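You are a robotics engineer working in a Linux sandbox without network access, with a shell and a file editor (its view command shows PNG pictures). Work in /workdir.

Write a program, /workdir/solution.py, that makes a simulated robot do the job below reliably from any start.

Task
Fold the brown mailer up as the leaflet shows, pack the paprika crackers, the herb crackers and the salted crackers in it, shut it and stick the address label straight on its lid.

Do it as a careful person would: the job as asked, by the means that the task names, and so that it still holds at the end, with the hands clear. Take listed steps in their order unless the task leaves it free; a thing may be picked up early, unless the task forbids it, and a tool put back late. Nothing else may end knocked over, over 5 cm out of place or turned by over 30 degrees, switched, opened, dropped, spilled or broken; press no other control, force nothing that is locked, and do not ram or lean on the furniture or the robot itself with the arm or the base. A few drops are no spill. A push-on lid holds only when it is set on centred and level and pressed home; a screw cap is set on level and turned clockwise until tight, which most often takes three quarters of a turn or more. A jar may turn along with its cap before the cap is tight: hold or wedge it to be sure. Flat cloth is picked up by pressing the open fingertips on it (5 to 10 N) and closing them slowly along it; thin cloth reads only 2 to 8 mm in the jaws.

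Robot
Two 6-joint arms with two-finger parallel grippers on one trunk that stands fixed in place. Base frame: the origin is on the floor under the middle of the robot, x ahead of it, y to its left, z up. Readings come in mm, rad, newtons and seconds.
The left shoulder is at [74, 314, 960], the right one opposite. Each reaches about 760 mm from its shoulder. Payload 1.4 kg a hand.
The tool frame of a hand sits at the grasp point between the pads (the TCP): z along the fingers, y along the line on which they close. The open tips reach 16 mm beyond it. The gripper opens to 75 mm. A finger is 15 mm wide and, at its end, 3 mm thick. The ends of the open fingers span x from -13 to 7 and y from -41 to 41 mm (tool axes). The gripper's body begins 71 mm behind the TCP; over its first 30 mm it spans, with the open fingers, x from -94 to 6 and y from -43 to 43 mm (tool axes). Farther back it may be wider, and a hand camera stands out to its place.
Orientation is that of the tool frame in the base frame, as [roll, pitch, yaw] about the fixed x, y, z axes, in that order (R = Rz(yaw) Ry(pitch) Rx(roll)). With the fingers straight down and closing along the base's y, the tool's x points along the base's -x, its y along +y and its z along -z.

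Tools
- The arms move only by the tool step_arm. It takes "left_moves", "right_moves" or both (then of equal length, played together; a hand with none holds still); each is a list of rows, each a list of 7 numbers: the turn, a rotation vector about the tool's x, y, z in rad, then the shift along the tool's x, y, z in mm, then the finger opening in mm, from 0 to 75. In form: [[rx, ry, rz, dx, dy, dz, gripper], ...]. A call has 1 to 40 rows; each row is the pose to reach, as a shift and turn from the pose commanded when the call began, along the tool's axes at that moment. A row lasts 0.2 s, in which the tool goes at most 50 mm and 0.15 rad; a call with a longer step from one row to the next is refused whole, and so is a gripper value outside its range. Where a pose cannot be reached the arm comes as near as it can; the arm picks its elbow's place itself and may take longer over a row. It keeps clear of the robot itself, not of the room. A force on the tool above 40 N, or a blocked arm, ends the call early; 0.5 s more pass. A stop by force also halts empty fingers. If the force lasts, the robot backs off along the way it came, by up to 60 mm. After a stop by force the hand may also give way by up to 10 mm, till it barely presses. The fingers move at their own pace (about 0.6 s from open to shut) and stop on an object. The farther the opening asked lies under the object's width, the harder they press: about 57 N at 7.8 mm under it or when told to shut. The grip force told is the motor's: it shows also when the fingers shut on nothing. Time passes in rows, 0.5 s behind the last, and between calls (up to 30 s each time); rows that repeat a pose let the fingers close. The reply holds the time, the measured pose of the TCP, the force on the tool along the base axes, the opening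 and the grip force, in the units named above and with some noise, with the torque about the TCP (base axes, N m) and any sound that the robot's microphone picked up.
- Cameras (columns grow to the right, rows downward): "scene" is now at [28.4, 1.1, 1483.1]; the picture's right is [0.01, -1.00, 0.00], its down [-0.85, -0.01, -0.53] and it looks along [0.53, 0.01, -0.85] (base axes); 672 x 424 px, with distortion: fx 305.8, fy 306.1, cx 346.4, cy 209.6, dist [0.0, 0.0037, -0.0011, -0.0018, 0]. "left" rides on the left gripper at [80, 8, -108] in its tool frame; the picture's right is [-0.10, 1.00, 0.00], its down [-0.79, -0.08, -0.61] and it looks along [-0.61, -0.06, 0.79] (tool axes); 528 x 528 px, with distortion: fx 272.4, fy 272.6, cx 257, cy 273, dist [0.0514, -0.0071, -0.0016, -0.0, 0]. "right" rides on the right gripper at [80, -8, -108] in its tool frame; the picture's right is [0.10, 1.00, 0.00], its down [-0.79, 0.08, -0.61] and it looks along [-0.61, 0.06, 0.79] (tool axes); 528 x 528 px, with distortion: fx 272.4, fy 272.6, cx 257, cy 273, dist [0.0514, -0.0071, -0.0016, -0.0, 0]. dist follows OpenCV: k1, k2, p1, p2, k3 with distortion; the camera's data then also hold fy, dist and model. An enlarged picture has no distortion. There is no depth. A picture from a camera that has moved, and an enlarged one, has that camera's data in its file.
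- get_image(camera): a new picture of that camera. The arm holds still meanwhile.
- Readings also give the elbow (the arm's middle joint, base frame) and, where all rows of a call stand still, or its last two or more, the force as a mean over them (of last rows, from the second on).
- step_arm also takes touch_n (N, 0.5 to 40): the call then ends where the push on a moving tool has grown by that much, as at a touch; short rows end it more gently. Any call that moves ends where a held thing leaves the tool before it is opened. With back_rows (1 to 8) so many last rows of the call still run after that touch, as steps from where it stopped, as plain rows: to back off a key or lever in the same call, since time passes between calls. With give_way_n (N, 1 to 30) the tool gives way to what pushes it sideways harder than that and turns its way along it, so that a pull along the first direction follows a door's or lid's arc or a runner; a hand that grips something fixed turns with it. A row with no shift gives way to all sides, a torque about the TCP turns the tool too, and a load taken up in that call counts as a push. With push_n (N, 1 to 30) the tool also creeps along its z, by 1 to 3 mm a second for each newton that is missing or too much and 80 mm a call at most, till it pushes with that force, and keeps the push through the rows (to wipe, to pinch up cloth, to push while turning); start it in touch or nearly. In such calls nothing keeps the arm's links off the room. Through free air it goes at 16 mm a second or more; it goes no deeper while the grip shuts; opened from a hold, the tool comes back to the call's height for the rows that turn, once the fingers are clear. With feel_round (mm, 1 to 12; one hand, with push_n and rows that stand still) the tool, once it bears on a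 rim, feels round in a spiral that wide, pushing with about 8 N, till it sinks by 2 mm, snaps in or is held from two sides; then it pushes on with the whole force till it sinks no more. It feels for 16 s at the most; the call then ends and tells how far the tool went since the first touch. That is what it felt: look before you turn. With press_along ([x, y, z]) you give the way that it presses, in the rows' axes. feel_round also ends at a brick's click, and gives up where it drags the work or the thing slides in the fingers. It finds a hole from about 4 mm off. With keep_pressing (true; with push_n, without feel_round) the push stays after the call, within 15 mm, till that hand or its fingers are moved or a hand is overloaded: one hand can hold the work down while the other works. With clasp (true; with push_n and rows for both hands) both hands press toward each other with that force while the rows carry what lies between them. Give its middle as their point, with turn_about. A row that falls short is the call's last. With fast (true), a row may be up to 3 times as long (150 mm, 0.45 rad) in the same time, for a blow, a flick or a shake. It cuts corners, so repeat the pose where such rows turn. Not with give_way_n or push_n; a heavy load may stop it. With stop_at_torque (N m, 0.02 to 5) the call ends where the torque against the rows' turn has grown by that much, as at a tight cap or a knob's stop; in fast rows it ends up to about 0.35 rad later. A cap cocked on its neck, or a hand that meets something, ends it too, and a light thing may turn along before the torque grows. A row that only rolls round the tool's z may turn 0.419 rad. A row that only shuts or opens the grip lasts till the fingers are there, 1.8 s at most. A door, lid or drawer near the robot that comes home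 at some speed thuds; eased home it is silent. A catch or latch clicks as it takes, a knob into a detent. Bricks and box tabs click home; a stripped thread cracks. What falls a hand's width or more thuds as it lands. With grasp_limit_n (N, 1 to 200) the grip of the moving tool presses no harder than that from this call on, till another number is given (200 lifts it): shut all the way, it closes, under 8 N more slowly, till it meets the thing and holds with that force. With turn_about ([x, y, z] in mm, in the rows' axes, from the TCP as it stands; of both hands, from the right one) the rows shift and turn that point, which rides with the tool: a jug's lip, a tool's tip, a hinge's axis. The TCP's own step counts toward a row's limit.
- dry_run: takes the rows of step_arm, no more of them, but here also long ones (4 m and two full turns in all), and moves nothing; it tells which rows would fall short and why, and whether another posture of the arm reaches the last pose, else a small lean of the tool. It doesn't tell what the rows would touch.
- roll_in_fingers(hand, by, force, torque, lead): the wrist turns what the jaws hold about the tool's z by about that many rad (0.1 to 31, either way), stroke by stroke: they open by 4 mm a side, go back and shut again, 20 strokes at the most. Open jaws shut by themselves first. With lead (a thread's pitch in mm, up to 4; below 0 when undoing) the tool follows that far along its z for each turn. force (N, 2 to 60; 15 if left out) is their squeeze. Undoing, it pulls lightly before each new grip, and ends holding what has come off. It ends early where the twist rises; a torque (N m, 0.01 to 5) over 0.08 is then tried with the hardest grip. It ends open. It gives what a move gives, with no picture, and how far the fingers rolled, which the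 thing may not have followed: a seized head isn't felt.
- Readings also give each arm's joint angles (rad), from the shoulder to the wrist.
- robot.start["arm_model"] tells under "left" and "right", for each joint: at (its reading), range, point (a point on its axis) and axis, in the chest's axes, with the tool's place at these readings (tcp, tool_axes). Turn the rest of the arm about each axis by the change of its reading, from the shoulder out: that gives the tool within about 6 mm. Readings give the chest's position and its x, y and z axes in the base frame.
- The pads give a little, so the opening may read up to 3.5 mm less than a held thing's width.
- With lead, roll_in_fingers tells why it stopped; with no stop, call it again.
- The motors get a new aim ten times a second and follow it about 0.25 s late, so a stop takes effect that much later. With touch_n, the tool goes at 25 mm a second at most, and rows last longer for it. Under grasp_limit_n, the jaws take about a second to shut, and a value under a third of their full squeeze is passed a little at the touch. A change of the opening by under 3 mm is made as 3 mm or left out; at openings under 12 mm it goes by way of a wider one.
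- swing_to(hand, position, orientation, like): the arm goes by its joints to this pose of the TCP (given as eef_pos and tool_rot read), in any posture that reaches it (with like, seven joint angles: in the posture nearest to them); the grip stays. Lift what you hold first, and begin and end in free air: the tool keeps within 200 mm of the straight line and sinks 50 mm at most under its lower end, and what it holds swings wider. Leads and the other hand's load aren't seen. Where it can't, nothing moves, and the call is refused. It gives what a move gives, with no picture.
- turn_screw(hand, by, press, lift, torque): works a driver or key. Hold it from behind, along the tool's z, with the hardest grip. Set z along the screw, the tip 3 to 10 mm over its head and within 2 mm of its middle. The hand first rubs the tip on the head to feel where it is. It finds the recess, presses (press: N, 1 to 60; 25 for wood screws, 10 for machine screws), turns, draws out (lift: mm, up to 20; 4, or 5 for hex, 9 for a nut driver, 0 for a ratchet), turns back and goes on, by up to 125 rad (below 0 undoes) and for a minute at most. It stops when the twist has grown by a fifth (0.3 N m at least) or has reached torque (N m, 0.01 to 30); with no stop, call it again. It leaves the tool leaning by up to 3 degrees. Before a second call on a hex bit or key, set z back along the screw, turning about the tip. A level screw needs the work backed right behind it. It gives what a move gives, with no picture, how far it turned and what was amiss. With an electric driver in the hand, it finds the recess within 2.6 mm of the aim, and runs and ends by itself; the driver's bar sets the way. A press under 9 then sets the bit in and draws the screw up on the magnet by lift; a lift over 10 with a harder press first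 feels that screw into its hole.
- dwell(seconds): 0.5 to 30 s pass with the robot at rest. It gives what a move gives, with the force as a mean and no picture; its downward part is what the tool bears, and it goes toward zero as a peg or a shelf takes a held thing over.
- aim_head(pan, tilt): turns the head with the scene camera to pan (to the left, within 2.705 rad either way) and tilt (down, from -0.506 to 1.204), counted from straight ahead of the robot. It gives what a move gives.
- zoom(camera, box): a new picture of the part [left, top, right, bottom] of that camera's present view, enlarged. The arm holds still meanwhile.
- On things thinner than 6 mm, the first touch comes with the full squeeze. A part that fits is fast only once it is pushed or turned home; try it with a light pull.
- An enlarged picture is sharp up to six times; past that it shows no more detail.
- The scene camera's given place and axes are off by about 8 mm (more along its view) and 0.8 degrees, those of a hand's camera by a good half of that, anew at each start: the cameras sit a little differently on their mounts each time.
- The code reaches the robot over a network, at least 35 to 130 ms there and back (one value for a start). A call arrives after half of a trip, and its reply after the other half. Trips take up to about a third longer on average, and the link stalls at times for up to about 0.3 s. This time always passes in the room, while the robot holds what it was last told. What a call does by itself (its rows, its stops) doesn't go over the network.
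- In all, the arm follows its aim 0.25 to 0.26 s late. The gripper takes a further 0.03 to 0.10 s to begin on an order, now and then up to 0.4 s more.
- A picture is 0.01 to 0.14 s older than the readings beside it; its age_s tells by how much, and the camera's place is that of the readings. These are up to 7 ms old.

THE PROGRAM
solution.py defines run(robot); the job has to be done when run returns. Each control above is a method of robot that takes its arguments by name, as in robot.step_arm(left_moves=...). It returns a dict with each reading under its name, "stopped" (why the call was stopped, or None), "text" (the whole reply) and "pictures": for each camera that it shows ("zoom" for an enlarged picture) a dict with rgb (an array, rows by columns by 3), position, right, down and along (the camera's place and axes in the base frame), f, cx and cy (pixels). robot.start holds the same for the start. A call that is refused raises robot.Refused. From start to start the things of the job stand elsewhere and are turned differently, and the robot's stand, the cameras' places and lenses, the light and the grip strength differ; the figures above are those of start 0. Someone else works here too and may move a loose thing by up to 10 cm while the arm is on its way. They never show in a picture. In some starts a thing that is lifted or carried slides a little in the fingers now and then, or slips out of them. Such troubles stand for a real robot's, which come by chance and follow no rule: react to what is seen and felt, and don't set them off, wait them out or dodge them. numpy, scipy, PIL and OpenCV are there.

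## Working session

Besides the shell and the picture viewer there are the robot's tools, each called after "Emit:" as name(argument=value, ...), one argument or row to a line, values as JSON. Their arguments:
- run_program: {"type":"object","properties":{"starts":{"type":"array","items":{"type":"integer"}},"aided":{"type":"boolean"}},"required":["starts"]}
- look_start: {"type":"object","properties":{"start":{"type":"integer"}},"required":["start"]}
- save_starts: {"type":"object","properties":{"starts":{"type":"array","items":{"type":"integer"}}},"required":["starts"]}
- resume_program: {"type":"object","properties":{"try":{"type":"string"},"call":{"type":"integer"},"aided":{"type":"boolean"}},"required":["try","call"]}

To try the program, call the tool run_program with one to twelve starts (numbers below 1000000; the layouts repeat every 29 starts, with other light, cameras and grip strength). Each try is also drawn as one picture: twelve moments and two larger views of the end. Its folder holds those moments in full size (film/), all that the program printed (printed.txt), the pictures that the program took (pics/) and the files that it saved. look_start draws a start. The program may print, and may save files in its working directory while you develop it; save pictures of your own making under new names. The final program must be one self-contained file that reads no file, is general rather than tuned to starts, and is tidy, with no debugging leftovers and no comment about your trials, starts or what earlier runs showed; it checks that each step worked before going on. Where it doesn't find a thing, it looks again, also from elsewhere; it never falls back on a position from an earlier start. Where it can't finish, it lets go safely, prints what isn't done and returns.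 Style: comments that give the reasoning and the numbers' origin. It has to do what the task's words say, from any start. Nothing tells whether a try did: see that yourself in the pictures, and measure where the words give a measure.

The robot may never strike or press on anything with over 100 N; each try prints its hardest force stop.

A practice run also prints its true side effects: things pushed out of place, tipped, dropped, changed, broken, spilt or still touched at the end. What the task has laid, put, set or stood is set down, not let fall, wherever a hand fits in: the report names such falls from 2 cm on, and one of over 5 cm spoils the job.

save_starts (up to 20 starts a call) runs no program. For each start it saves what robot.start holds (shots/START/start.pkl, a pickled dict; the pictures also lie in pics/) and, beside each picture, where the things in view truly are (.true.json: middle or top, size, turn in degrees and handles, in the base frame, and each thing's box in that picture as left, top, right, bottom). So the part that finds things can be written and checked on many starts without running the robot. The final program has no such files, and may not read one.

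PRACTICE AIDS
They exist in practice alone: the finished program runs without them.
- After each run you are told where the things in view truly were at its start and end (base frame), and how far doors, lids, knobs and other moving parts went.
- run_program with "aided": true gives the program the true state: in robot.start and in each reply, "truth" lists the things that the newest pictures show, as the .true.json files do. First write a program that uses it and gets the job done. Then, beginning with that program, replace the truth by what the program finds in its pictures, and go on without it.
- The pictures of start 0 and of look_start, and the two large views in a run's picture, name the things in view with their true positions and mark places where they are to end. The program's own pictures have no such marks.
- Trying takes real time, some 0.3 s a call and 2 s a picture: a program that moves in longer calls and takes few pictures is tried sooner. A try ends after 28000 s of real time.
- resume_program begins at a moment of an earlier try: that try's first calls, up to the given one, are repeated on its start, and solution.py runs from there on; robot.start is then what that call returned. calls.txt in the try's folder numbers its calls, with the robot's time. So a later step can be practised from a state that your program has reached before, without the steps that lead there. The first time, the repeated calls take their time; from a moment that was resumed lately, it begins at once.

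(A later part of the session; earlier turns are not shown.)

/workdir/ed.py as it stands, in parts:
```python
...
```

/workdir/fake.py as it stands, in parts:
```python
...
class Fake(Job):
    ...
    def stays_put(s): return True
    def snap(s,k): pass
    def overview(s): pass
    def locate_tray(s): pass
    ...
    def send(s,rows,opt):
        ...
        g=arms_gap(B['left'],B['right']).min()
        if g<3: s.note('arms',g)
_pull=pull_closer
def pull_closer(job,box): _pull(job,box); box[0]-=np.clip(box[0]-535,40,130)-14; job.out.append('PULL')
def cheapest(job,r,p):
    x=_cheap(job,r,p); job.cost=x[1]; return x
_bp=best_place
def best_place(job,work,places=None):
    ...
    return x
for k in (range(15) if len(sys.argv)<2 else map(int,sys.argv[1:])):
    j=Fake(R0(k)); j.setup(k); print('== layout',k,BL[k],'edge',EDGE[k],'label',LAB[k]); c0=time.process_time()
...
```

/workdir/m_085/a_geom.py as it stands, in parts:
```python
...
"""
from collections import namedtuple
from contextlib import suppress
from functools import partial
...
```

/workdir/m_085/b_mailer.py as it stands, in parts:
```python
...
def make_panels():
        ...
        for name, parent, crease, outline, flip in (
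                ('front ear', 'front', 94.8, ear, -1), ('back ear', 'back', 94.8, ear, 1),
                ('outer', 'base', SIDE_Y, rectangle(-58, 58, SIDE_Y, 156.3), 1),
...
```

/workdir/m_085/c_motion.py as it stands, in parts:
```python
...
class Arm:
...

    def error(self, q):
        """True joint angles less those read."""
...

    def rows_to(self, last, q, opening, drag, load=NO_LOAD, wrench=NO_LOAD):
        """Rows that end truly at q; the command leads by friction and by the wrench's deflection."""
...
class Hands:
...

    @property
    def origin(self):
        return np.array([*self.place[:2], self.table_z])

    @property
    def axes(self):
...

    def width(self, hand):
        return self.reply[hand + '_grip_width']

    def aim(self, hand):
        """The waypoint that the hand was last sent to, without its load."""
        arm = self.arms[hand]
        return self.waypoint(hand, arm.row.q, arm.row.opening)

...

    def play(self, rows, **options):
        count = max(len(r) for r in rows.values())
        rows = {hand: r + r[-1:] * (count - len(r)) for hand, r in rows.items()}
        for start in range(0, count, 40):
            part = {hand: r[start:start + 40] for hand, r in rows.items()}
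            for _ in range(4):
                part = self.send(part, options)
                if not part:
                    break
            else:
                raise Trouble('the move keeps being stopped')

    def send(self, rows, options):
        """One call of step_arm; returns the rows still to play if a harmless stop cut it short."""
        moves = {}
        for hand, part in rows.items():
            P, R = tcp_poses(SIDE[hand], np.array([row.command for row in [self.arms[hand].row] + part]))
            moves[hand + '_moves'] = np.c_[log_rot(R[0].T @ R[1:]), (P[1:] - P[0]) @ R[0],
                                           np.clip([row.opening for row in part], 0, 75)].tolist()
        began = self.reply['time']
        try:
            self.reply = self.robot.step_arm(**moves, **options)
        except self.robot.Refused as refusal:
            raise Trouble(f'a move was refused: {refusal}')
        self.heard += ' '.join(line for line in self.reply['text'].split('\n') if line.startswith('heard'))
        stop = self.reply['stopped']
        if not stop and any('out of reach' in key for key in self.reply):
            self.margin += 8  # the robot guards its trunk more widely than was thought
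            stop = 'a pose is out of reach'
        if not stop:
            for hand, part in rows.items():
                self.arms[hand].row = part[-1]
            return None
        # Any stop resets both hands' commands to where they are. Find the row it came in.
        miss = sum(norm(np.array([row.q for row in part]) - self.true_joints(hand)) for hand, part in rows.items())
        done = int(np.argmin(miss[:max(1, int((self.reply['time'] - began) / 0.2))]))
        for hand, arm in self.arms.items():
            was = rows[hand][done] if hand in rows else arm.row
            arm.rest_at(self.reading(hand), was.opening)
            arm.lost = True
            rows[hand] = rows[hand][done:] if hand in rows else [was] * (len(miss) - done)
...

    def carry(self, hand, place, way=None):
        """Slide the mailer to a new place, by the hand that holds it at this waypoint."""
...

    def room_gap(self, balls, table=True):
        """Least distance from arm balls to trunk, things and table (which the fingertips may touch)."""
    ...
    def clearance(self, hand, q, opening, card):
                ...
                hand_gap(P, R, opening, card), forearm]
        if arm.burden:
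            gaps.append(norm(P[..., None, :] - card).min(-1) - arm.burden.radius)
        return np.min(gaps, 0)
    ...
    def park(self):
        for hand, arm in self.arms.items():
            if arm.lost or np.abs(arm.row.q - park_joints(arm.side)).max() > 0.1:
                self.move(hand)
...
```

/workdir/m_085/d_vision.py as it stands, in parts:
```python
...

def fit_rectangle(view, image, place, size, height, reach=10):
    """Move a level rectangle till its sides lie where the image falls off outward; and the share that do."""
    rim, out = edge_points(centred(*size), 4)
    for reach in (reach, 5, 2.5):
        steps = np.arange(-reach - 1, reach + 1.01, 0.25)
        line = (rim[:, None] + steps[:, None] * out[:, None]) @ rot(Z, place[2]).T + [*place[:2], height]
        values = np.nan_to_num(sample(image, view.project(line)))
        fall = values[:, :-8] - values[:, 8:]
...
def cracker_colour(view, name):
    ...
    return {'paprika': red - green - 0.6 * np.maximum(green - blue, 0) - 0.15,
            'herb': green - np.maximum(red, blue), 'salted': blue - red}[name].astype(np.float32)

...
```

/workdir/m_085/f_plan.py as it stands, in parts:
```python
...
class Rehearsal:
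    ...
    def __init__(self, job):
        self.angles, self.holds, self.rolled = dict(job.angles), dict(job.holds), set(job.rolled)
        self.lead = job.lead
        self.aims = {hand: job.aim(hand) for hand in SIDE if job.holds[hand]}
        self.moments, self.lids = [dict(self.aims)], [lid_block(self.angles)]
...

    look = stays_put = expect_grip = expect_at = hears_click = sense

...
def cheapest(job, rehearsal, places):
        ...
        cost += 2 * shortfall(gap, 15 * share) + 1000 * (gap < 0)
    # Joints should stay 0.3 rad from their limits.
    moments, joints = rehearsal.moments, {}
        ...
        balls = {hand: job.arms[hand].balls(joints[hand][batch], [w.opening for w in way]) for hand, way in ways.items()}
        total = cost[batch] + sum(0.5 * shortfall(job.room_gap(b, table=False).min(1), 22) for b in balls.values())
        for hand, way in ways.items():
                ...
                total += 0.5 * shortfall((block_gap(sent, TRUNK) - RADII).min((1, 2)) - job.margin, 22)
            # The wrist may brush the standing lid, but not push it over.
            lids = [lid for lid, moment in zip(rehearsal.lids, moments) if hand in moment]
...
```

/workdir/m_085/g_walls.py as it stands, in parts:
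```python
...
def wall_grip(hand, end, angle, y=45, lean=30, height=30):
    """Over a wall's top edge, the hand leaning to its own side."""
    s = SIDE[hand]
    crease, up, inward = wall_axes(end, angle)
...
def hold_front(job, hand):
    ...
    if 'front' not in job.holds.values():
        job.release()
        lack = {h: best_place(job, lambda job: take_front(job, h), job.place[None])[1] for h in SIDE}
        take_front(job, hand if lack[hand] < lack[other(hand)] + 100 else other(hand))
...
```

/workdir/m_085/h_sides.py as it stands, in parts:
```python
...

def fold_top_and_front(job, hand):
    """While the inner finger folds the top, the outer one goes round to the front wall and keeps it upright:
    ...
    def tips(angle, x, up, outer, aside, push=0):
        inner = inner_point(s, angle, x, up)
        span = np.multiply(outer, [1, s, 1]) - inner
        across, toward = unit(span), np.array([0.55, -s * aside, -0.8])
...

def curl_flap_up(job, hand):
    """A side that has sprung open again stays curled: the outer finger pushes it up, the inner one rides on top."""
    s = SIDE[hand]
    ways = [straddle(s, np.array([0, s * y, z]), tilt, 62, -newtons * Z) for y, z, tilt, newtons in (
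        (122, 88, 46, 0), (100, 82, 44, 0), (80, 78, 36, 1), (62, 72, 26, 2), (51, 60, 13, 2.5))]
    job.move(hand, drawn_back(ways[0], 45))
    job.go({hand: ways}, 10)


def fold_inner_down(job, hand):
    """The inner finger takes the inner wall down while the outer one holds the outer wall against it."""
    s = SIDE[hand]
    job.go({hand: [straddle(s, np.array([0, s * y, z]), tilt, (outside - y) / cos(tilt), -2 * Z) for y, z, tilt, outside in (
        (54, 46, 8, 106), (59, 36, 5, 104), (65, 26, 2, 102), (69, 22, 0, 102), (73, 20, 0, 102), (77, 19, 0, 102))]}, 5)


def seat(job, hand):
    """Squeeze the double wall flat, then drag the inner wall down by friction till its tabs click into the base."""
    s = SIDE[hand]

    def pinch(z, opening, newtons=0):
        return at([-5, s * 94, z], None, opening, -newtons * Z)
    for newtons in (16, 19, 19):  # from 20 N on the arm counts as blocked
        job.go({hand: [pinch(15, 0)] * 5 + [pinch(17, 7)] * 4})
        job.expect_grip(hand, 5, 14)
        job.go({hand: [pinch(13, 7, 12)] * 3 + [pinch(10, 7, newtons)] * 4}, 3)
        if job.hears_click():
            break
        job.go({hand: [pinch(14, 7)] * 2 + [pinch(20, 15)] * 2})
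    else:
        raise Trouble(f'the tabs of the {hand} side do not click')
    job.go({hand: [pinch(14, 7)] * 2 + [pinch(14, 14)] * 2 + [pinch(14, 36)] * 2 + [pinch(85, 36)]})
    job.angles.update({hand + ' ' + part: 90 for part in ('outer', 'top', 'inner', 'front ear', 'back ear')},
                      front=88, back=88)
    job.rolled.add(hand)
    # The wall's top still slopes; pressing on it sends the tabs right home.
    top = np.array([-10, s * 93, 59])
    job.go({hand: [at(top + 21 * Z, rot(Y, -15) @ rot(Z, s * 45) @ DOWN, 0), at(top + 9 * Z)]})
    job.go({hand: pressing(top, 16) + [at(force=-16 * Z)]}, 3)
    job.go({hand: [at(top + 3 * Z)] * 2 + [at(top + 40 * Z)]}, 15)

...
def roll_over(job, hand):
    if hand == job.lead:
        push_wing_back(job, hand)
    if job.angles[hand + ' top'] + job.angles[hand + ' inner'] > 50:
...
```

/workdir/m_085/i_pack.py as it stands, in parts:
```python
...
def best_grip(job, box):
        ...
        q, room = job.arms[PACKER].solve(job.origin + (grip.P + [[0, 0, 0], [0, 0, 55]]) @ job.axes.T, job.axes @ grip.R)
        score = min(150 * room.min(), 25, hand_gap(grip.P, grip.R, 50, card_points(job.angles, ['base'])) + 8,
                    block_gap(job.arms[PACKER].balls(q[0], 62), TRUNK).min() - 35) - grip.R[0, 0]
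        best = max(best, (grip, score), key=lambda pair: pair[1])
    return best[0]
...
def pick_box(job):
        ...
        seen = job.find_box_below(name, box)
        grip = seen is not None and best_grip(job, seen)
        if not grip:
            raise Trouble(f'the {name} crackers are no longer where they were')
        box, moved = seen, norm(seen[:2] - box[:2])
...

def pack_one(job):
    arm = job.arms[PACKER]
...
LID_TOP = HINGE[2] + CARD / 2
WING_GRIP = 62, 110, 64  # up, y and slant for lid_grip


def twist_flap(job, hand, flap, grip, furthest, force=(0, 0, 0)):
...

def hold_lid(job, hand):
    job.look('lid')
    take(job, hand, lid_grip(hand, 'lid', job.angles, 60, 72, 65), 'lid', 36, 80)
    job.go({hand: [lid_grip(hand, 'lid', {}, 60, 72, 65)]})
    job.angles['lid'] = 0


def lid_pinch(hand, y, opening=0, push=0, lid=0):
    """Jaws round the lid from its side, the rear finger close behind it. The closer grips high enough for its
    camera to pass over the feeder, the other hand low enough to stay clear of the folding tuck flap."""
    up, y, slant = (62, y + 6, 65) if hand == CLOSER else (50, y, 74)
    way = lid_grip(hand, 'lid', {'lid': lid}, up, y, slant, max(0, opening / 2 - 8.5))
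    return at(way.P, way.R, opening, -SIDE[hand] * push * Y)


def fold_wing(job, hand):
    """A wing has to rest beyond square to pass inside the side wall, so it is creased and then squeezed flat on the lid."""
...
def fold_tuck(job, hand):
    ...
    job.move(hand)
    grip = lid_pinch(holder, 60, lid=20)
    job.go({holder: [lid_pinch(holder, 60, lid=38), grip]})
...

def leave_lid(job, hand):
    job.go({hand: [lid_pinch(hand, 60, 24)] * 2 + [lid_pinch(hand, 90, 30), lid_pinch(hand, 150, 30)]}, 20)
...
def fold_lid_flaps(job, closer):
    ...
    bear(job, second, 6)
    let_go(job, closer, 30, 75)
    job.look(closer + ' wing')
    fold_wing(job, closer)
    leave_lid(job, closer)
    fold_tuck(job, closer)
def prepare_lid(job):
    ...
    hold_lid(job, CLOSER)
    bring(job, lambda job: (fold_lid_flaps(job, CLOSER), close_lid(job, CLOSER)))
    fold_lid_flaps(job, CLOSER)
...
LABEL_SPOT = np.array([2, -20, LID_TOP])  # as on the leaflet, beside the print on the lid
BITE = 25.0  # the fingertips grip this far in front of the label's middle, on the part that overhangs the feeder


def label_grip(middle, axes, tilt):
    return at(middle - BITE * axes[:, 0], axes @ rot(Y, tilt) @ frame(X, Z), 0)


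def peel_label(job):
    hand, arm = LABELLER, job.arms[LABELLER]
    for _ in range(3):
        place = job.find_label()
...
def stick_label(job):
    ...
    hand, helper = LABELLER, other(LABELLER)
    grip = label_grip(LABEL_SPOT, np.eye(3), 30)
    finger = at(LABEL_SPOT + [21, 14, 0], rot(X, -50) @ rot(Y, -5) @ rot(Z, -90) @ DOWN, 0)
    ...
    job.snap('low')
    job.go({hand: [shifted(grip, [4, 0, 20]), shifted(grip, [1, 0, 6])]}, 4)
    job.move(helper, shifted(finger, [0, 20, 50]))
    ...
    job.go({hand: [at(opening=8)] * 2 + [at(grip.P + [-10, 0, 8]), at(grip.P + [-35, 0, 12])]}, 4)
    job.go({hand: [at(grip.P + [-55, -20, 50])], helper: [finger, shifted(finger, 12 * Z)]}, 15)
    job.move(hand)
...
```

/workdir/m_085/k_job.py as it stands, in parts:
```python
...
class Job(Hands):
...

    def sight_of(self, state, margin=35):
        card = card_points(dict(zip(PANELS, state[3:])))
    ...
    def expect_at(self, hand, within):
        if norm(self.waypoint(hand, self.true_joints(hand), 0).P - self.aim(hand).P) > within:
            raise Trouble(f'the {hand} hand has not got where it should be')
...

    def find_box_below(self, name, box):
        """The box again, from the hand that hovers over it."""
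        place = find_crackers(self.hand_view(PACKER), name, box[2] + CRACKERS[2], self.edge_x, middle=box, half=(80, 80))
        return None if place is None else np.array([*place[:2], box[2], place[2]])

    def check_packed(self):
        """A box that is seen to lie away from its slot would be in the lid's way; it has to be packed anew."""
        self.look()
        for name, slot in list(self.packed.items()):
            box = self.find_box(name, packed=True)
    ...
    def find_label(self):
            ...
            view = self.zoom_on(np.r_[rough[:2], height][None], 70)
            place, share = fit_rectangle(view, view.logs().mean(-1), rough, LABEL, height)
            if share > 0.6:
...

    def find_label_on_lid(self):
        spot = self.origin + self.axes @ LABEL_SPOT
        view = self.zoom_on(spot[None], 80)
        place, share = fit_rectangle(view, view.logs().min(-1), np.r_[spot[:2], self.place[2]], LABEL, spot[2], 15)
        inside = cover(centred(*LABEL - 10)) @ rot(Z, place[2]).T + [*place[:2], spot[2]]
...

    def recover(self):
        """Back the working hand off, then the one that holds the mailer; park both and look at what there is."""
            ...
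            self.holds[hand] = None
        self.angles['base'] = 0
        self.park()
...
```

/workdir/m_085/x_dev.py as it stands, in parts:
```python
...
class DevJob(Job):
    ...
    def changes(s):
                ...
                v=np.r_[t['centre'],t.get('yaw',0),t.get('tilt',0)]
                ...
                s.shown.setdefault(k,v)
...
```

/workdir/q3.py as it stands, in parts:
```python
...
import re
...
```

```bash
cd /workdir; cat > e2.py <<'E'
from ed import *
sub(A,"from collections import namedtuple\n","import re\nfrom collections import namedtuple\n")
sub(C,'''    def rows_to(self, last,''','''    def trunk_gap(self, q, opening, wrench):
        """The robot guards its trunk against the commanded pose, which under load lies well beyond the true one."""
        command = q - self.error(q) + self.deflection(q, wrench)
        return (block_gap(arm_balls(self.side, command, opening), TRUNK) - RADII).min(-1)

    def rows_to(self, last,''')
between(C,'''    def play(self, rows''','''    def carry(self''','''    def play(self, rows, **options):
        """Play rows for one hand or both, in as many calls as it takes."""
        stops = 0
        while rows:
            count = max(len(r) for r in rows.values())
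            rows = {hand: r + r[-1:] * (count - len(r)) for hand, r in rows.items()}
            idle = {hand: [arm.row] for hand, arm in self.arms.items() if hand not in rows}
            done = self.send({hand: r[:40] for hand, r in rows.items()}, options)
            rows = {hand: r[done:] for hand, r in rows.items() if r[done:]}
            if self.reply['stopped']:
                stops += 1
                if stops > 4:
                    raise Trouble('the move keeps being stopped')
                # After a harmless stop the hands take up their commands again, also one that only holds the work.
                rows.update({hand: r for hand, r in idle.items() if r[0].load.any()})
                for hand, (first, *rest) in rows.items():
                    lead_in = joint_steps(SIDE[hand], self.arms[hand].row.command, first.command)
                    rows[hand] = [first._replace(command=c) for c in lead_in] + rest

    def send(self, rows, options):
        """One call of step_arm; returns how many of the rows were played."""
        moves = {}
        for hand, part in rows.items():
            P, R = tcp_poses(SIDE[hand], np.array([row.command for row in [self.arms[hand].row] + part]))
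            moves[hand + '_moves'] = np.c_[log_rot(R[0].T @ R[1:]), (P[1:] - P[0]) @ R[0],
                                           np.clip([row.opening for row in part], 0, 75)].tolist()
        try:
            self.reply = self.robot.step_arm(**moves, **options)
        except self.robot.Refused as refusal:
            raise Trouble(f'a move was refused: {refusal}')
        self.heard += ' '.join(line for line in self.reply['text'].split('\\n') if line.startswith('heard'))
        stop = self.reply['stopped']
        stopped_in = re.search(r'row (\\d+)', stop or '')
        done = min(len(part), int(stopped_in[1])) if stopped_in else len(part)
        for hand, part in rows.items():
            self.arms[hand].row = part[done - 1]
        if stop:
            for hand in SIDE:
                self.reset(hand)
            # Card that slides between open fingers is taken for a lost load; that is harmless.
            if 'left the tool' not in stop or any(self.arms[hand].burden for hand in rows):
                raise Trouble(f'the arm was stopped: {stop}')
        elif any('out of reach' in key for key in self.reply):
            self.fell_short([hand for hand in rows if any(f'{hand} hand out of reach' in key for key in self.reply)])
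        return done

    def reset(self, hand):
        """The robot has made the hand's present pose its command."""
        self.arms[hand].rest_at(self.reading(hand), self.arms[hand].row.opening)
        self.arms[hand].lost = True

    def fell_short(self, hands):
        """The robot has held commands back from its trunk or its other arm; by a little, that does no harm."""
        self.margin += 4
        worst = max(map(self.miss, hands), default=0)
        for hand in hands:
            self.arms[hand].lost = True
            if not self.arms[hand].row.load.any():
                self.reset(hand)
        if worst > 15:
            raise Trouble('a pose is out of reach')

    def miss(self, hand):
        """How far the fingertips are from where they were sent."""
        return norm(self.waypoint(hand, self.true_joints(hand), 0).P - self.aim(hand).P)

''')
between(C,'''    def room_gap(self''','''        if arm.burden:
            gaps''','''    def things_gap(self, balls):
        """Least distance from arm balls to what stands on the table."""
        return (np.min([block_gap(balls, block) for block in self.things.values()], 0) - RADII).min(-1)

    def clearance(self, hand, q, opening, card):
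        """Least distance from an arm in postures q to the room, the other arm and points of the card."""
        arm, second = self.arms[hand], self.arms[other(hand)]
        balls, card = arm.balls(q, opening), card @ self.axes.T + self.origin
        table = Block(np.array([self.edge_x + 400, 0, self.table_z - 40]), np.eye(3), np.array([400, 900, 43]))
        gaps = [self.things_gap(balls), (block_gap(balls, TRUNK) - RADII).min(-1) - self.margin,
                (block_gap(balls, table) - RADII)[..., ~NEAR_TIP].min(-1),  # the fingertips may touch it
                arms_gap(balls, second.balls(second.row.q, second.row.opening)), hand_gap(*arm.pose(q), opening, card),
                (norm(balls[..., -9:, None, :] - card[::5]).min(-1) - RADII[-9:]).min(-1)]  # the forearm
''')
sub(C,"norm(P[..., None, :] - card).min(-1) - arm.burden.radius","norm(arm.pose(q)[0][..., None, :] - card).min(-1) - arm.burden.radius")
sub(K,"        if norm(self.waypoint(hand, self.true_joints(hand), 0).P - self.aim(hand).P) > within:","        if self.miss(hand) > within:")
# planner
between(F,"        total = cost[batch] + sum(0.5","            # The wrist may brush",'''        total = cost[batch] + sum(0.5 * shortfall(job.things_gap(b).min(1), 22) for b in balls.values())
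        for hand, way in ways.items():
            loads = 1.25 * np.array([w.load for w in way]).reshape(-1, 2, 3)  # a second try presses harder
            wrench = (loads @ transposed(rot(Z, places[batch, 2]))[:, None]).reshape(len(batch), -1, 6)
            gaps = job.arms[hand].trunk_gap(joints[hand][batch], [w.opening for w in way], wrench)
            total += 0.5 * shortfall(gaps.min(1) - job.margin, 24)
''')
sub(F,"    # Joints should stay 0.3","""    if 'tray' in job.things:
        cost += 0.05 * shortfall(block_gap(card, job.things['tray']).min(1), rehearsal.tray_room)
    # Joints should stay 0.3""")
sub(F,"""        self.lead = job.lead
""","""        self.lead, self.arms = job.lead, {hand: Arm(side) for hand, side in SIDE.items()}
        self.tray_room = 0  # how far the card has to be from the tray
""")
sub(F,"    look = stays_put =","""    def width(self, hand):
        return 0

    def label_in_jaws(self, hand):
        return np.zeros(3)

    look = stays_put =""")
# sides
between(H,"def fold_top_and_front","    s = SIDE",'''def fold_top_and_front(job, hand, curled=0):
    """While the inner finger folds the top, the outer one goes round to the front wall and keeps it upright:
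    the ear of a leaning wall stands up into the fold and jams it. The top may be `curled` so far already."""
''')
sub(H,"""        inner = inner_point(s, angle, x, up)
        span""","""        angle = max(angle, curled)
        inner = inner_point(s, angle, x, up)
        span""")
between(H,"def curl_flap_up","    else:\n        raise Trouble(f'the tabs",'''def curl_flap_up(job, hand):
    """A side that has sprung open again stays curled: the outer finger pushes it up, the inner one comes down on top."""
    s = SIDE[hand]

    def push(y, z, tilt, opening, inward, down=0):
        inner = np.array([0, s * (y - opening * cos(tilt)), z + opening * sin(tilt)])
        return straddle(s, inner, tilt, opening, (0, -s * inward, -down))
    job.move(hand, drawn_back(push(150, 40, 45, 62, 0), 45))
    job.go({hand: [push(*stage) for stage in (
        (150, 40, 45, 62, 0), (132, 36, 44, 62, 1), (116, 41, 40, 60, 2), (103, 45, 32, 56, 2.5),
        (100, 45, 20, 54, 2), (100, 45, 10, 52, 1, 2))]}, 10)


def fold_inner_down(job, hand):
    """The inner finger takes the inner wall down while the outer one holds the outer wall against it.
    The jaws get low before they narrow: squeezed higher up, the wall's edge wedges on the base."""
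    s = SIDE[hand]
    job.go({hand: [straddle(s, np.array([0, s * y, z]), tilt, (outside - y) / cos(tilt), -newtons * Z)
                   for y, z, tilt, outside, newtons in (
                       (54, 46, 8, 106, 2), (59, 36, 5, 104, 2), (64, 26, 2, 103, 2), (68, 19, 0, 103, 2.5),
                       (70, 16, 0, 103, 3), (74, 16, 0, 102, 3), (78, 16, 0, 102, 2.5))]}, 5)


def seat(job, hand):
    """Squeeze the double wall flat, then drag the inner wall down by friction till its tabs click into the base."""
    s = SIDE[hand]

    def pinch(z, opening, newtons=0):
        return at([-5, s * 94, z], None, opening, -newtons * Z)
    for newtons in (16, 19, 19):  # from 20 N on the arm counts as blocked
        job.go({hand: [pinch(15, 0)] * 5 + [pinch(17, 7)] * 4})
        job.expect_grip(hand, 5, 24)
        if job.width(hand) > 14:  # wedged; a lower grip frees it
            job.go({hand: [pinch(15, 32)] * 2 + [pinch(12, 32, 4)] * 3 + [pinch(12, 24, 3)]})
            continue
        job.go({hand: [pinch(13, 7, 12)] * 3 + [pinch(10, 7, newtons)] * 4}, 3)
        if job.hears_click():
            break
        job.go({hand: [pinch(14, 7)] * 2 + [pinch(20, 15)] * 2})
''')
sub(H,"""        curl_flap_up(job, hand)
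    else:""","""        curl_flap_up(job, hand)
        if not job.rolled:
            fold_top_and_front(job, hand, 95)
    else:""")
sub(H,"""    if hand == job.lead:
        push_wing_back""","""    if hand == job.lead:
        push_wing_back""")
# packing
between(I,"        score = min(150 * room.min()","        best = max(",'''        card_gap = hand_gap(grip.P + [[0, 0, 0], [0, 0, 55]], grip.R, 62, card_points(job.angles, ['base'])).min()
        score = min(150 * room.min(), 25, card_gap, job.arms[PACKER].trunk_gap(q[0], 62, NO_LOAD) - 5) - grip.R[0, 0]
''')
between(I,"def pack_one(job):","        job.release()\n    if not arm",'''def packing_poses(job):
    job.release()
    job.tray_room = 100  # the hand leans 70 mm over the tray's side to pick a box that lies crosswise
    for y in SLOTS:
        set_in(job, y)
    job.release()
    hold_lid(job, CLOSER)


def pack_one(job):
    arm = job.arms[PACKER]
    if any(job.holds.values()):
        bring(job, packing_poses)
''')
between(K,"    def find_box_below","    def check_packed",'''    def find_box_below(self, name, box):
        """The box again, from the hand that hovers over it. If no camera sees it, the hand itself hides it."""
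        place = find_crackers(self.hand_view(PACKER), name, box[2] + CRACKERS[2], self.edge_x, middle=box, half=(80, 80))
        if place is not None:
            return np.array([*place[:2], box[2], place[2]])
        seen = self.find_box(name)
        return box if seen is None or norm(seen[:2] - box[:2]) < 25 else seen

''')
sub(I,"grip = seen is not None and best_grip(job, seen)","grip = best_grip(job, seen)")
sub(I,"crackers are no longer where they were","crackers have got out of reach")
sub(V,"'herb': green - np.maximum(red, blue)","'herb': green - 0.6 * red - 0.4 * blue")
E
python3 e2.py; cat > q4.py <<'E'
exec(open('tr.py').read())
tot=0
for f in sorted(glob.glob('runs/085_start*')):
  f=f[5:]
  for r in loads(f'runs/{f}/data.pkl'):
    if r['kind']=='hand' and r['hand']=='left' or r['kind']=='box' and r['name']=='herb':
        j,v=mkjob(r); name='herb'
        t=[t for k,t in r['T'].items() if k.startswith(name)][0]; box=np.r_[t['centre'][:2],j.table_z+4,t['yaw']]
        if r['kind']=='hand' and list(j.packed)!=['paprika']: continue
        c=TopView(v,cracker_colour(v,name),box[2]+18,box,(170,170),1.0); d=np.abs((np.dstack([c.x,c.y])-box[:2])@rot(Z,box[3])[:2,:2])
        p=find_crackers(v,name,box[2]+18,j.edge_x,middle=box,half=(80,80) if r['kind']=='hand' else (170,170))
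        print(f[-2:],r['kind'],None if p is None else np.r_[p[:2]-box[:2],(p[2]-box[3]+90)%180-90],'in %.2f'%np.nanpercentile(c.image[(d<[30,16]).all(-1)],30),'out>0.25: %d'%np.nansum(c.image[(d>[60,45]).any(-1)]>0.25),end=' | ' ); tot+=1
        if tot%2==0: print()
E
python3 q4.py
```

```text
30 box [-9.3  4.4  1. ] in 0.10 out>0.25: 0 | 30 box [-9.5  4.5  2. ] in 0.10 out>0.25: 0 | 
30 hand [-10.1   8.2   3. ] in 0.10 out>0.25: 0 | 30 box [-6.7  2.9  1. ] in 0.13 out>0.25: 0 | 
30 box [-7.1  3.5 -1. ] in 0.14 out>0.25: 0 | 31 box [-9.7 -0.9  0. ] in 0.11 out>0.25: 0 | 
31 box [-9.7 -0.9  0. ] in 0.11 out>0.25: 0 | 31 hand [-11.8  -7.1   2. ] in 0.07 out>0.25: 0 | 
34 box [-3.7  4.9  0. ] in 0.17 out>0.25: 0 | 34 box [-3.5  4.5  1. ] in 0.17 out>0.25: 0 | 
34 hand [-5.3  5.5 -2. ] in 0.10 out>0.25: 0 | 34 box [-3.5  4.5  1. ] in 0.17 out>0.25: 0 | 
34 hand [-4.5  5.5  1. ] in 0.11 out>0.25: 0 | 34 box [-3.5  4.5  1. ] in 0.17 out>0.25: 0 | 
34 hand [-4.1  5.6 -1. ] in 0.10 out>0.25: 0 | 37 box [-3.4 -2.9  0. ] in 0.17 out>0.25: 0 | 
37 box [-3.4 -2.9  0. ] in 0.17 out>0.25: 0 | 37 hand [-2.6 -4.5 -2. ] in 0.12 out>0.25: 0 | 
37 box [-4.7 -2.4  0. ] in 0.21 out>0.25: 0 | 37 box [-4.7 -2.3  0. ] in 0.23 out>0.25: 0 | 
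38 box [2.1 7.6 1. ] in 0.15 out>0.25: 0 | 38 box [2.1 7.6 1. ] in 0.15 out>0.25: 0 | 
38 hand [ 3.3  5.5 -1. ] in 0.13 out>0.25: 0 | 38 box None in nan out>0.25: 0 | 
38 box [ 5.8  7.1 -3. ] in 0.08 out>0.25: 0 | 39 box [-0.8  1.9  0. ] in 0.15 out>0.25: 0 | 
39 box [-0.7  1.9  0. ] in 0.15 out>0.25: 0 | 39 hand [-0.   3.1  0. ] in 0.12 out>0.25: 0 | 
39 box [-1.7  1.2  0. ] in 0.15 out>0.25: 0 | 39 box [-1.7  1.8  1. ] in 0.15 out>0.25: 0 | 
40 box [ 4.9 -4.  -1. ] in 0.22 out>0.25: 0 | 40 box [ 5. -4. -1.] in 0.22 out>0.25: 0 | 
40 hand [ 5.3 -5.8 -1. ] in 0.19 out>0.25: 0 | 40 box [ 1.5 -3.1  0. ] in 0.11 out>0.25: 0 | 
40 box [ 1.5 -3.3  0. ] in 0.11 out>0.25: 0 | 41 box [-4.7  4.5  0. ] in 0.15 out>0.25: 0 | 
41 box [-4.7  4.6  0. ] in 0.15 out>0.25: 0 | 41 hand [-3.8  4.7  2. ] in 0.13 out>0.25: 0 | 
41 box [-2.6  5.7 -3. ] in 0.13 out>0.25: 0 | 41 box [-3.5  5.1 -3. ] in 0.14 out>0.25: 0 | 
numpy/lib/_nanfunctions_impl.py:1406: RuntimeWarning: All-NaN slice encountered
  return _nanquantile_unchecked(
```

```bash
cd /workdir; cat > e3.py <<'E'
from ed import *
between(V,"def fit_rectangle","    rim, out =",'''def fit_rectangle(view, image, place, size, origin, axes=np.eye(3), reach=10):
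    """Move a rectangle in the plane of these axes till its sides lie where the image falls off outward.
    Returns its place, and the share of its sides that do."""
''')
sub(V,"""@ rot(Z, place[2]).T + [*place[:2], height]
        values = np.nan_to_num(sample(image, view.project(line)))""","""@ rot(Z, place[2]).T + [*place[:2], 0]
        values = np.nan_to_num(sample(image, view.project(origin + line @ axes.T)))""")
sub(K,"rough, LABEL, height)","rough, LABEL, height * Z)")
sub(K,"LABEL, spot[2], 15)","LABEL, spot[2] * Z, reach=15)")
sub(K,"    def find_label_on_lid(self):",'''    def label_in_jaws(self, hand):
        """How far the label sits from where the jaws took it: along, across, and turned."""
        way, axes = self.waypoint(hand, self.true_joints(hand), 0), self.axes @ rot(Y, LABEL_TILT + 1)  # it droops a little
        middle = self.origin + self.axes @ way.P + BITE * axes[:, 0]
        view = self.zoom_on(middle[None], 90)
        place, share = fit_rectangle(view, view.logs().min(-1), np.zeros(3), LABEL, middle, axes, 14)
        return place if share > 0.4 else None

    def find_label_on_lid(self):''')
between(I,"BITE = 25.0","def peel_label",'''BITE = 25.0  # the fingertips grip this far in front of the label's middle, on the part that overhangs the feeder
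LABEL_TILT = 30.0  # of the fingers, as the label is laid on; it keeps the hand above the front wall


def label_grip(middle, axes, tilt):
    """Jaws above and below the label; with the camera on the right, the wrist stays clear of its limit."""
    return at(middle - BITE * axes[:, 0], axes @ rot(Y, tilt) @ frame(X, -Z), 0)


''')
between(I,"    grip = label_grip(LABEL_SPOT","    job.go({hand: [shifted(grip, [4, 0, 20])",'''    grip = label_grip(LABEL_SPOT, np.eye(3), LABEL_TILT)
    finger = at(LABEL_SPOT + [21, 14, 0], rot(X, -50) @ rot(Y, -5) @ rot(Z, -90) @ DOWN, 0)
    approach(job, hand, shifted(grip, [5, 0, 75]))
    job.go({hand: [shifted(grip, [8, 0, 48])]}, 8)
    slip = job.label_in_jaws(hand)
    if slip is not None and (np.abs(slip) > (6, 6, 3)).any():  # less than that is the measurement's own error
        grip = turned(shifted(grip, -slip * [1, 1, 0]), rot(rot(Y, LABEL_TILT) @ Z, -slip[2]), LABEL_SPOT)
        job.go({hand: [shifted(grip, [8, 0, 48])] * 2}, 8)
    job.go({hand: [shifted(grip, [8, 0, 36])]}, 8)
''')
sub(I,"[-55, -20, 50]","[-42, -20, 55]")
# lid
between(I,"def fold_wing(job","    job.expect_grip(hand, 5, 14)",'''def fold_wing(job, hand, lid=0):
    """A wing has to rest beyond square to pass inside the side wall, so it is creased and then squeezed flat on the lid."""
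    wing, pinch = hand + ' wing', partial(lid_pinch, hand, lid=lid)
    if job.angles[wing] < WING_CREASED:
        twist_flap(job, hand, wing, WING_GRIP, 93, -1.5 * Z)
        job.go({hand: [drawn_back(lid_grip(hand, wing, {wing: 25}, *WING_GRIP), 60, 30), pinch(145, 36)]}, 20, 0.13)
    else:
        job.move(hand, pinch(150, 36))
    job.look()
    job.go({hand: [pinch(140, 36), pinch(112, 36, 1), pinch(85, 36, 3.5), pinch(60, 36, 3)]}, 12)
    job.go({hand: [pinch(60, 18, 1)] * 2 + [pinch(60)] * 3})
''')
sub(I,"slant for lid_grip\n","slant for lid_grip\nWING_CREASED = 28.0  # a wing that rests this far forward can be pushed the rest of the way\n")
between(I,"def hold_lid","def lid_pinch",'''def hold_lid(job, hand):
    job.look('lid', hand + ' wing')
    if job.angles[hand + ' wing'] < WING_CREASED:
        take(job, hand, lid_grip(hand, 'lid', job.angles, 60, 72, 65), 'lid', 36, 80)
        job.go({hand: [lid_grip(hand, 'lid', {}, 60, 72, 65)]})
    else:  # on a second try the wing is in the way of that grip, so it is gripped along with the lid
        take_front(job, other(hand))
        bear(job, other(hand))
        fold_wing(job, hand, job.angles['lid'])
        job.go({hand: [lid_pinch(hand, 60)]})
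        let_go(job, other(hand))
        job.move(other(hand))
    job.angles['lid'] = 0


''')
between(I,"    grip = lid_pinch(holder, 60, lid=20)","def leave_lid",'''    drop_lid(job, holder)


def drop_lid(job, hand):
    """Let go near where the lid comes to rest, or it and its wing would clamp the open jaws."""
    grip = lid_pinch(hand, 60, lid=20)
    job.go({hand: [lid_pinch(hand, 60, lid=(job.angles['lid'] + 23) / 2), grip]})
    job.go({hand: [opened(shifted(grip, -12 * X), 36)] * 3 + [drawn_back(shifted(grip, -12 * X), 90, 36)]}, 15)
    job.holds[hand] = None
    job.angles.update({'lid': 25, hand + ' wing': 103})


''')
sub(I,"""    let_go(job, closer, 30, 75)
    job.look(closer + ' wing')
    fold_wing(job, closer)
""","""    if job.holds[closer] == 'lid':
        let_go(job, closer, 30, 75)
        job.look(closer + ' wing')
        fold_wing(job, closer)
""")
sub(I,"(fold_lid_flaps(job, CLOSER), close_lid(job, CLOSER)))","(fold_lid_flaps(job, CLOSER), close_lid(job, CLOSER), job.park(), stick_label(job)))")
between(K,"    def recover(self):","        self.angles['base'] = 0",'''    def back_off(self, hand):
        """Take the load off, open jaws that grip, and leave along the fingers' line or else upward."""
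        arm, width = self.arms[hand], self.width(hand)
        opening = min(75, width + 24) if width > max(1.3, arm.row.opening + 1) else arm.row.opening
        for ways in ([at()], [at(opening=opening)] * 3):
            with suppress(Trouble):
                self.go({hand: ways})
        try:
            self.go({hand: [drawn_back(self.aim(hand), 70)]}, 20)
        except Trouble:
            self.go({hand: [shifted(self.aim(hand), 70 * Z)]}, 20)

    def recover(self):
        """Back the working hand off, then the one that holds the mailer; park both and look at what there is."""
        for hand in sorted(SIDE, key=lambda hand: bool(self.holds[hand])):
            arm = self.arms[hand]
            if arm.burden and arm.burden.name in BOXES and not BOX_WIDTH[0] < self.width(hand) < BOX_WIDTH[1]:
                arm.burden = None
            with suppress(Trouble):
                if self.holds[hand] == 'lid and wing':
                    (drop_lid if self.angles['lid'] > 15 else leave_lid)(self, hand)
                elif not arm.burden and not arm.parked:
                    self.back_off(hand)
                self.move(hand)
            self.holds[hand] = None
''')
sub(C,'''    def error(self, q):''','''    @property
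    def parked(self):
        return np.abs(self.row.q - park_joints(self.side)).max() < 0.1

    def error(self, q):''')
sub(C,"if arm.lost or np.abs(arm.row.q - park_joints(arm.side)).max() > 0.1:","if arm.lost or not arm.parked:")
# dev
sub(D,"""                if k in s.shown and np.abs(v-s.shown[k])""","""                k=k+' '
                if k in s.shown and np.abs(v-s.shown[k])""")
between(D,"    def snap(s","    def sight_of",'''    def label_in_jaws(s,hand):
        p=super().label_in_jaws(hand); s.record('low',s.state(),DevJob.last); log(s.robot.n,'INJAWS',p); return p
''')
open(D,'a').write('''

def sabotage(name,tag,when=lambda job:True):
    f=globals()[name]
    def g(job,*a,**k):
        f(job,*a,**k)
        if isinstance(job,Job) and CFG.get('sab') and tag not in job.__dict__.setdefault('sabbed',[]) and when(job,*a):
            mine=CFG['sab'][int(abs(job.robot.start['left_eef_pos'][0])*10)%len(CFG['sab'])]
            if tag in mine: job.sabbed.append(tag); log('SABOTAGE',tag); raise Trouble('sabotage '+tag)
    globals()[name]=g
sabotage('fold_inner_down','r1',lambda job,h:not job.rolled)
sabotage('fold_inner_down','r2',lambda job,h:len(job.rolled)==1)
sabotage('twist_flap','w',lambda job,h,flap,*a:flap=='right wing')
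sabotage('leave_lid','t',lambda job,h:True)
''')
E
python3 e3.py; python3 - <<'E'
s=open('/workdir/fake.py').read()
s=s.replace("    def snap(s,k): pass\n","    def label_in_jaws(s,h): return np.zeros(3)\n    def width(s,h): return 9\n")
s=s.replace("        if g<3: s.note('arms',g)\n","        if g<3: s.note('arms',g)\n        for h,r in rows.items():\n            g=(block_gap(arm_balls(SIDE[h],np.array([x.command for x in r]),[x.opening for x in r]),TRUNK)-RADII).min()\n            if g<14: s.note('GUARD',g)\n        s.reply=dict(s.reply,stopped=None); return n\n")
open('/workdir/fake.py','w').write(s)
E
bash mk.sh; (python3 -u fake.py 0 1 2 3 4 5 6 7 > f1.txt 2>&1 &  python3 -u fake.py 8 9 10 11 12 13 14 > f2.txt 2>&1; wait); cat f1.txt f2.txt | grep -v "^  raise\|^  fold.*ears" | cut -c1-200
```

```text
2588 solution.py
== layout 0 (451, -2, 13) edge 335 label (492, -350, -90)
  roll side wall 1  50s+ 4 [156 r:feeder=5@18] ->(450,-76,-20)
  pack crack box 1  29s+ 2 ->(440,-76,-20)
  pack crack box 3   7s+ 0 PULL
  fold lid's flaps  93s+ 4 ->(440,-36,0)
The label lies 0.0 degrees from straight.
  stick label on  52s+ 3 feeder@peel_label=-4
  total 558 s + cpu 41
== layout 1 (408, -48, -3) edge 285 label (424, -404, -94)
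  roll side wall 1  53s+ 7 ->(420,-8,15)
  pack crack box 1  29s+ 3 ->(410,2,5)
  fold lid's flaps  92s+ 6 ->(420,-18,0)
The label lies 0.0 degrees from straight.
  stick label on  52s+ 2 feeder@peel_label=-1
  total 557 s + cpu 53
== layout 2 (477, 116, 8) edge 335 label (420, -218, -96)
  roll side wall 1  52s+ 4 [128 l:j3=0.18@4/49 r:feeder=9@19] ->(420,126,-10)
  roll side wall 2  46s+ 4 ->(450,186,-10)
  pack crack box 1  28s+ 2 ->(450,146,-10)
  pack crack box 3   7s+ 0 PULL
  fold lid's flaps  92s+ 5 [74 r:feeder=11@0] ->(430,16,0)
The label lies 0.0 degrees from straight.
  stick label on  52s+ 2 feeder@peel_label=-4
  total 563 s + cpu 42
== layout 3 (434, -57, 4) edge 285 label (426, -414, -91)
  roll side wall 1  51s+ 7 ->(370,-17,15)
  roll side wall 2  45s+ 4 ->(400,-47,15)
  pack crack box 1  29s+ 2 ->(400,-37,0)
  fold lid's flaps  92s+ 4 ->(430,-27,0)
The label lies 0.0 degrees from straight.
  stick label on  52s+ 2 feeder@peel_label=-1
  total 560 s + cpu 48
== layout 4 (426, 41, -11) edge 285 label (426, -313, -87)
  roll side wall 1  51s+ 5 ->(430,91,-10)
  fold lid's flaps  92s+ 5 ->(430,-9,0)
The label lies 0.0 degrees from straight.
  stick label on  52s+ 2 feeder@peel_label=-1
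  total 545 s + cpu 47
== layout 5 (450, -120, 0) edge 285 label (442, -450, -90)
  roll side wall 1  70s+ 9 [331 r:j2=0.17@24/45 r:feeder=-1@15] ->(360,-224,-10) ->(400,-154,-30)
  roll side wall 2  41s+ 2 ->(460,-154,-30)
  pack crack box 1  28s+ 3 ->(450,-144,-30)
  fold lid's flaps  93s+ 5 [61 r:j5=0.18@51/92] ->(430,-54,0)
The label lies 0.0 degrees from straight.
  stick label on  53s+ 2 feeder@peel_label=-2
  total 575 s + cpu 50
== layout 6 (477, 101, 15) edge 335 label (455, -264, -96)
  roll side wall 1  52s+ 4 ->(430,101,-10)
  roll side wall 2  46s+ 3 ->(430,131,-10)
  pack crack box 1  27s+ 1 ->(430,121,-10)
  pack crack box 3   7s+ 0 PULL
  fold lid's flaps  92s+ 4 [68 r:feeder=11@0] ->(430,-8,0)
The label lies 0.0 degrees from straight.
  stick label on  52s+ 4 feeder@peel_label=-4
  total 561 s + cpu 40
== layout 7 (409, -101, 22) edge 285 label (401, -464, -95)
  roll side wall 1  50s+ 6 ->(390,-41,10)
  pack crack box 1  29s+ 3 ->(390,-41,0)
  pack crack box 2   8s+ 0 PULL
  pack crack box 3   9s+ 0 PULL
  fold lid's flaps  92s+ 5 ->(430,-31,0)
The label lies 0.0 degrees from straight.
  stick label on  52s+ 2 feeder@peel_label=-1
  total 574 s + cpu 54
== layout 8 (393, -52, 4) edge 235 label (392, -450, -90)
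  roll side wall 1  56s+ 8 ->(440,-72,-20)
  roll side wall 2  40s+ 3 ->(440,-62,-20)
  fold lid's flaps  92s+ 6 ->(430,-32,0)
The label lies 0.0 degrees from straight.
  stick label on  53s+ 2 feeder@peel_label=-1
  total 565 s + cpu 55
== layout 9 (451, 20, -8) edge 335 label (443, -384, -73)
  roll side wall 1  52s+ 5 ->(430,20,-10)
  fold lid's flaps  92s+ 6 ->(410,10,0)
The label lies 0.0 degrees from straight.
  stick label on  54s+ 4 limit@peel_label=-4 feeder@peel_label=-4
  total 547 s + cpu 45
== layout 10 (350, -6, 4) edge 235 label (378, -371, -82)
  roll side wall 1  55s+ 8 ->(410,4,-15)
  roll side wall 2  40s+ 2 ->(410,24,-15)
  fold lid's flaps  92s+ 5 ->(440,-6,0)
The label lies 0.0 degrees from straight.
  stick label on  52s+ 1 feeder@peel_label=-1
  total 563 s + cpu 52
== layout 11 (387, -7, 13) edge 285 label (411, -412, -89)
  pack crack box 1  27s+ 3 ->(420,3,5)
  pack crack box 2   7s+ 0 PULL
  pack crack box 2  10s+ 0 PULL
  pack crack box 3   8s+ 0 PULL
  fold lid's flaps  92s+ 6 ->(420,-17,0)
The label lies 0.0 degrees from straight.
  stick label on  52s+ 2 feeder@peel_label=-1
  total 579 s + cpu 57
== layout 12 (426, 37, 7) edge 285 label (386, -326, -77)
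  roll side wall 1  52s+ 5 ->(400,116,-10)
  pack crack box 1  29s+ 2 ->(390,86,-10)
  pack crack box 2   7s+ 0 PULL
  pack crack box 3   9s+ 0 PULL
  fold lid's flaps  93s+ 5 ->(440,-33,0)
The label lies 0.0 degrees from straight.
  stick label on  52s+ 2 feeder@peel_label=-1
  total 571 s + cpu 48
== layout 13 (455, -81, -6) edge 335 label (481, -458, -88)
  roll side wall 1  52s+ 4 ->(430,-61,10)
  pack crack box 1  30s+ 2 ->(420,-41,0)
  pack crack box 3   8s+ 0 PULL
  fold lid's flaps  92s+ 5 ->(430,-31,0)
The label lies 0.0 degrees from straight.
  stick label on  53s+ 3 feeder@peel_label=-3
  total 570 s + cpu 45
== layout 14 (468, 118, 5) edge 335 label (422, -237, -91)
  roll side wall 1  52s+ 4 [77 r:feeder=11@19] ->(420,148,-10)
  roll side wall 2  46s+ 4 ->(440,168,-10)
  pack crack box 2   7s+ 0 PULL
  pack crack box 3   8s+ 0 PULL
  pack crack box 3   9s+ 0 PULL
  pack crack box 3   9s+ 0 PULL
  pack crack box 3   9s+ 0 PULL
  pack crack box 3   9s+ 0 PULL
  pack crack box 3   9s+ 0 PULL
  pack crack box 3   9s+ 0 PULL
  fold lid's flaps  92s+ 5 [97 r:feeder=11@0] ->(430,38,5)
The label lies 0.0 degrees from straight.
  stick label on  51s+ 3 feeder@peel_label=-2
  total 628 s + cpu 43
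```

```bash
cd /workdir; cat > q6.py <<'E'
src=open('fake.py').read(); exec(src[:src.index('for k in (range(15)')])
PL={0:(440,-76,-20),1:(410,2,5),2:(450,146,-10),3:(400,-37,0),4:(430,91,-10),5:(450,-144,-30),6:(430,121,-10),7:(390,-41,0),8:(440,-62,-20),9:(430,20,-10),10:(410,24,-15),11:(420,3,5),12:(390,86,-10),13:(420,-41,0),14:(440,168,-10)}
choose_lead=lambda j:'left'
for k in range(15):
    j=Fake(R0(k)); j.setup(k); j.place=np.array(PL[k],float); j.angles.update(front=88,back=88)
    for h in SIDE: j.angles.update({h+' '+p:90 for p in('outer','top','inner','front ear','back ear')})
    print(k,'tray',j.things['tray'].centre[:2])
    for n,box in j.bx.items():
        o=[]; P=j.axes.T@(box[:3]-j.origin)
        for turn in (0,180):
            grip = box_grip(P, rot(Z, box[3] + turn - j.place[2]))
            q, room = j.arms[PACKER].solve(j.origin + (grip.P + [[0, 0, 0], [0, 0, 55]]) @ j.axes.T, j.axes @ grip.R)
            cg = hand_gap(grip.P + [[0, 0, 0], [0, 0, 55]], grip.R, 62, card_points(j.angles, ['base'])).min()
            m=np.minimum(q-LOWEST,HIGHEST-q); i=room.argmin()
            o.append('room %.2f j%s card %d trunk %d'%(room.min(),m[i].argmin() if m[i].min()<=room[i]+1e-6 else 'E',cg,j.arms[PACKER].trunk_gap(q[0],62,NO_LOAD)))
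        print('   ',n[:4],box[[0,1,3]],' | '.join(o),'' if best_grip(j,box) else 'NONE')
E
python3 q6.py
```

```text
0 tray [508. 321.]
    papr [433. 319. -85.] room 0.33 j5 card 189 trunk 207 | room 0.24 j5 card 106 trunk 207 
    herb [508. 321. -92.] room 0.22 j5 card 184 trunk 237 | room 0.42 j5 card 100 trunk 247 
    salt [582. 324. -86.] room -0.30 jE card 185 trunk 188 | room -0.40 jE card 101 trunk 173 NONE
1 tray [478. 328.]
    papr [403. 325. -85.] room 0.28 j5 card 111 trunk 177 | room 0.25 j5 card 24 trunk 177 
    herb [478. 328. -92.] room 0.19 j5 card 110 trunk 248 | room 0.43 j5 card 24 trunk 251 
    salt [553. 331. -86.] room 0.24 j3 card 108 trunk 216 | room 0.22 j3 card 82 trunk 217 
2 tray [515. 456.]
    papr [440. 447. -80.] room 0.08 j5 card 113 trunk 211 | room 0.54 j5 card 35 trunk 211 
    herb [515. 456. -87.] room -0.08 j3 card 111 trunk 185 | room 0.62 j3 card 25 trunk 242 
    salt [589. 466. -81.] room -2.21 jE card 110 trunk 153 | room -0.86 jE card 62 trunk 169 NONE
3 tray [465. 270.]
    papr [390. 270. -87.] room 0.43 j5 card 103 trunk 165 | room 0.10 j5 card 36 trunk 165 
    herb [465. 270. -94.] room 0.31 j5 card 100 trunk 240 | room 0.30 j5 card 14 trunk 240 
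    salt [540. 270. -88.] room 0.41 j3 card 97 trunk 233 | room 0.17 j3 card 62 trunk 217 
4 tray [506. 406.]
    papr [432. 415. -94.] room -0.11 j5 card 115 trunk 207 | room 0.74 j5 card 61 trunk 207 
    herb [ 506.  406. -101.] room -0.15 j5 card 111 trunk 200 | room 0.84 j3 card 24 trunk 251 
    salt [581. 396. -95.] room -1.72 jE card 111 trunk 162 | room 0.24 jE card 29 trunk 215 
5 tray [419. 238.]
    papr [ 415.  313. -174.] room -1.03 j5 card 288 trunk 202 | room 0.60 j2 card 288 trunk 101 
    herb [419. 238. 179.] room -0.97 j5 card 211 trunk 211 | room 0.64 j2 card 211 trunk 105 
    salt [ 422.  163. -175.] room -0.76 j5 card 138 trunk 210 | room 0.79 j2 card 139 trunk 108 
6 tray [515. 420.]
    papr [440. 420. -87.] room 0.01 j5 card 106 trunk 215 | room 0.60 j5 card 36 trunk 215 
    herb [515. 420. -94.] room -0.05 j3 card 103 trunk 196 | room 0.71 j3 card 17 trunk 250 
    salt [590. 420. -88.] room -1.93 jE card 101 trunk 160 | room -0.30 jE card 59 trunk 187 NONE
7 tray [590. 234.]
    papr [516. 245. -95.] room 0.36 j5 card 88 trunk 240 | room 0.28 j5 card 27 trunk 233 
    herb [ 590.  234. -102.] room -1.11 jE card 95 trunk 173 | room -0.36 jE card 68 trunk 173 NONE
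    salt [665. 224. -96.] room -3.77 jE card 144 trunk 172 | room -3.98 jE card 124 trunk 166 NONE
8 tray [465. 251.]
    papr [ 393.  271. -102.] room 0.12 j5 card 143 trunk 163 | room 0.41 j5 card 53 trunk 163 
    herb [ 465.  251. -109.] room 0.06 j5 card 98 trunk 232 | room 0.56 j5 card 49 trunk 232 
    salt [ 538.  231. -103.] room 0.18 j3 card 107 trunk 219 | room 0.39 j3 card 25 trunk 226 
9 tray [497. 337.]
    papr [422. 346. -94.] room 0.06 j5 card 116 trunk 197 | room 0.52 j5 card 62 trunk 197 
    herb [ 497.  337. -101.] room 0.00 j5 card 111 trunk 230 | room 0.65 j5 card 30 trunk 251 
    salt [571. 328. -95.] room -0.49 jE card 112 trunk 170 | room 0.28 jE card 25 trunk 217 
10 tray [415. 320.]
    papr [340. 320. -87.] room 0.20 j5 card 112 trunk 115 | room 0.24 j5 card 35 trunk 116 
    herb [415. 320. -94.] room 0.13 j5 card 102 trunk 190 | room 0.42 j5 card 35 trunk 190 
    salt [490. 320. -88.] room 0.30 j5 card 107 trunk 249 | room 0.32 j5 card 21 trunk 251 
11 tray [535. 285.]
    papr [ 462.  305. -102.] room 0.05 j5 card 89 trunk 232 | room 0.57 j5 card 17 trunk 232 
    herb [ 535.  285. -109.] room -0.06 j3 card 88 trunk 205 | room 0.66 j3 card 1 trunk 246 NONE
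    salt [ 607.  266. -103.] room -2.02 jE card 85 trunk 172 | room -0.53 jE card 60 trunk 170 NONE
12 tray [587. 367.]
    papr [512. 366. -86.] room 0.23 j5 card 87 trunk 231 | room 0.41 j5 card 26 trunk 244 
    herb [587. 367. -93.] room -1.40 jE card 93 trunk 166 | room 0.02 jE card 74 trunk 204 NONE
    salt [662. 368. -87.] room -4.00 jE card 144 trunk 167 | room -3.40 jE card 126 trunk 172 NONE
13 tray [523. 241.]
    papr [448. 245. -90.] room 0.46 j5 card 85 trunk 226 | room 0.13 j5 card 10 trunk 225 
    herb [523. 241. -97.] room 0.33 j5 card 85 trunk 235 | room 0.32 j5 card 2 trunk 230 
    salt [598. 237. -91.] room -0.58 jE card 81 trunk 174 | room -1.47 jE card 69 trunk 167 NONE
14 tray [565. 431.]
    papr [636. 407.  75.] room -0.74 jE card 49 trunk 172 | room -4.87 jE card 79 trunk 162 NONE
    herb [565. 431.  68.] room 0.72 jE card -4 trunk 241 | room -2.72 jE card 82 trunk 157 NONE
    salt [494. 455.  74.] room 1.01 j4 card 35 trunk 245 | room -0.40 j3 card 84 trunk 167 
```

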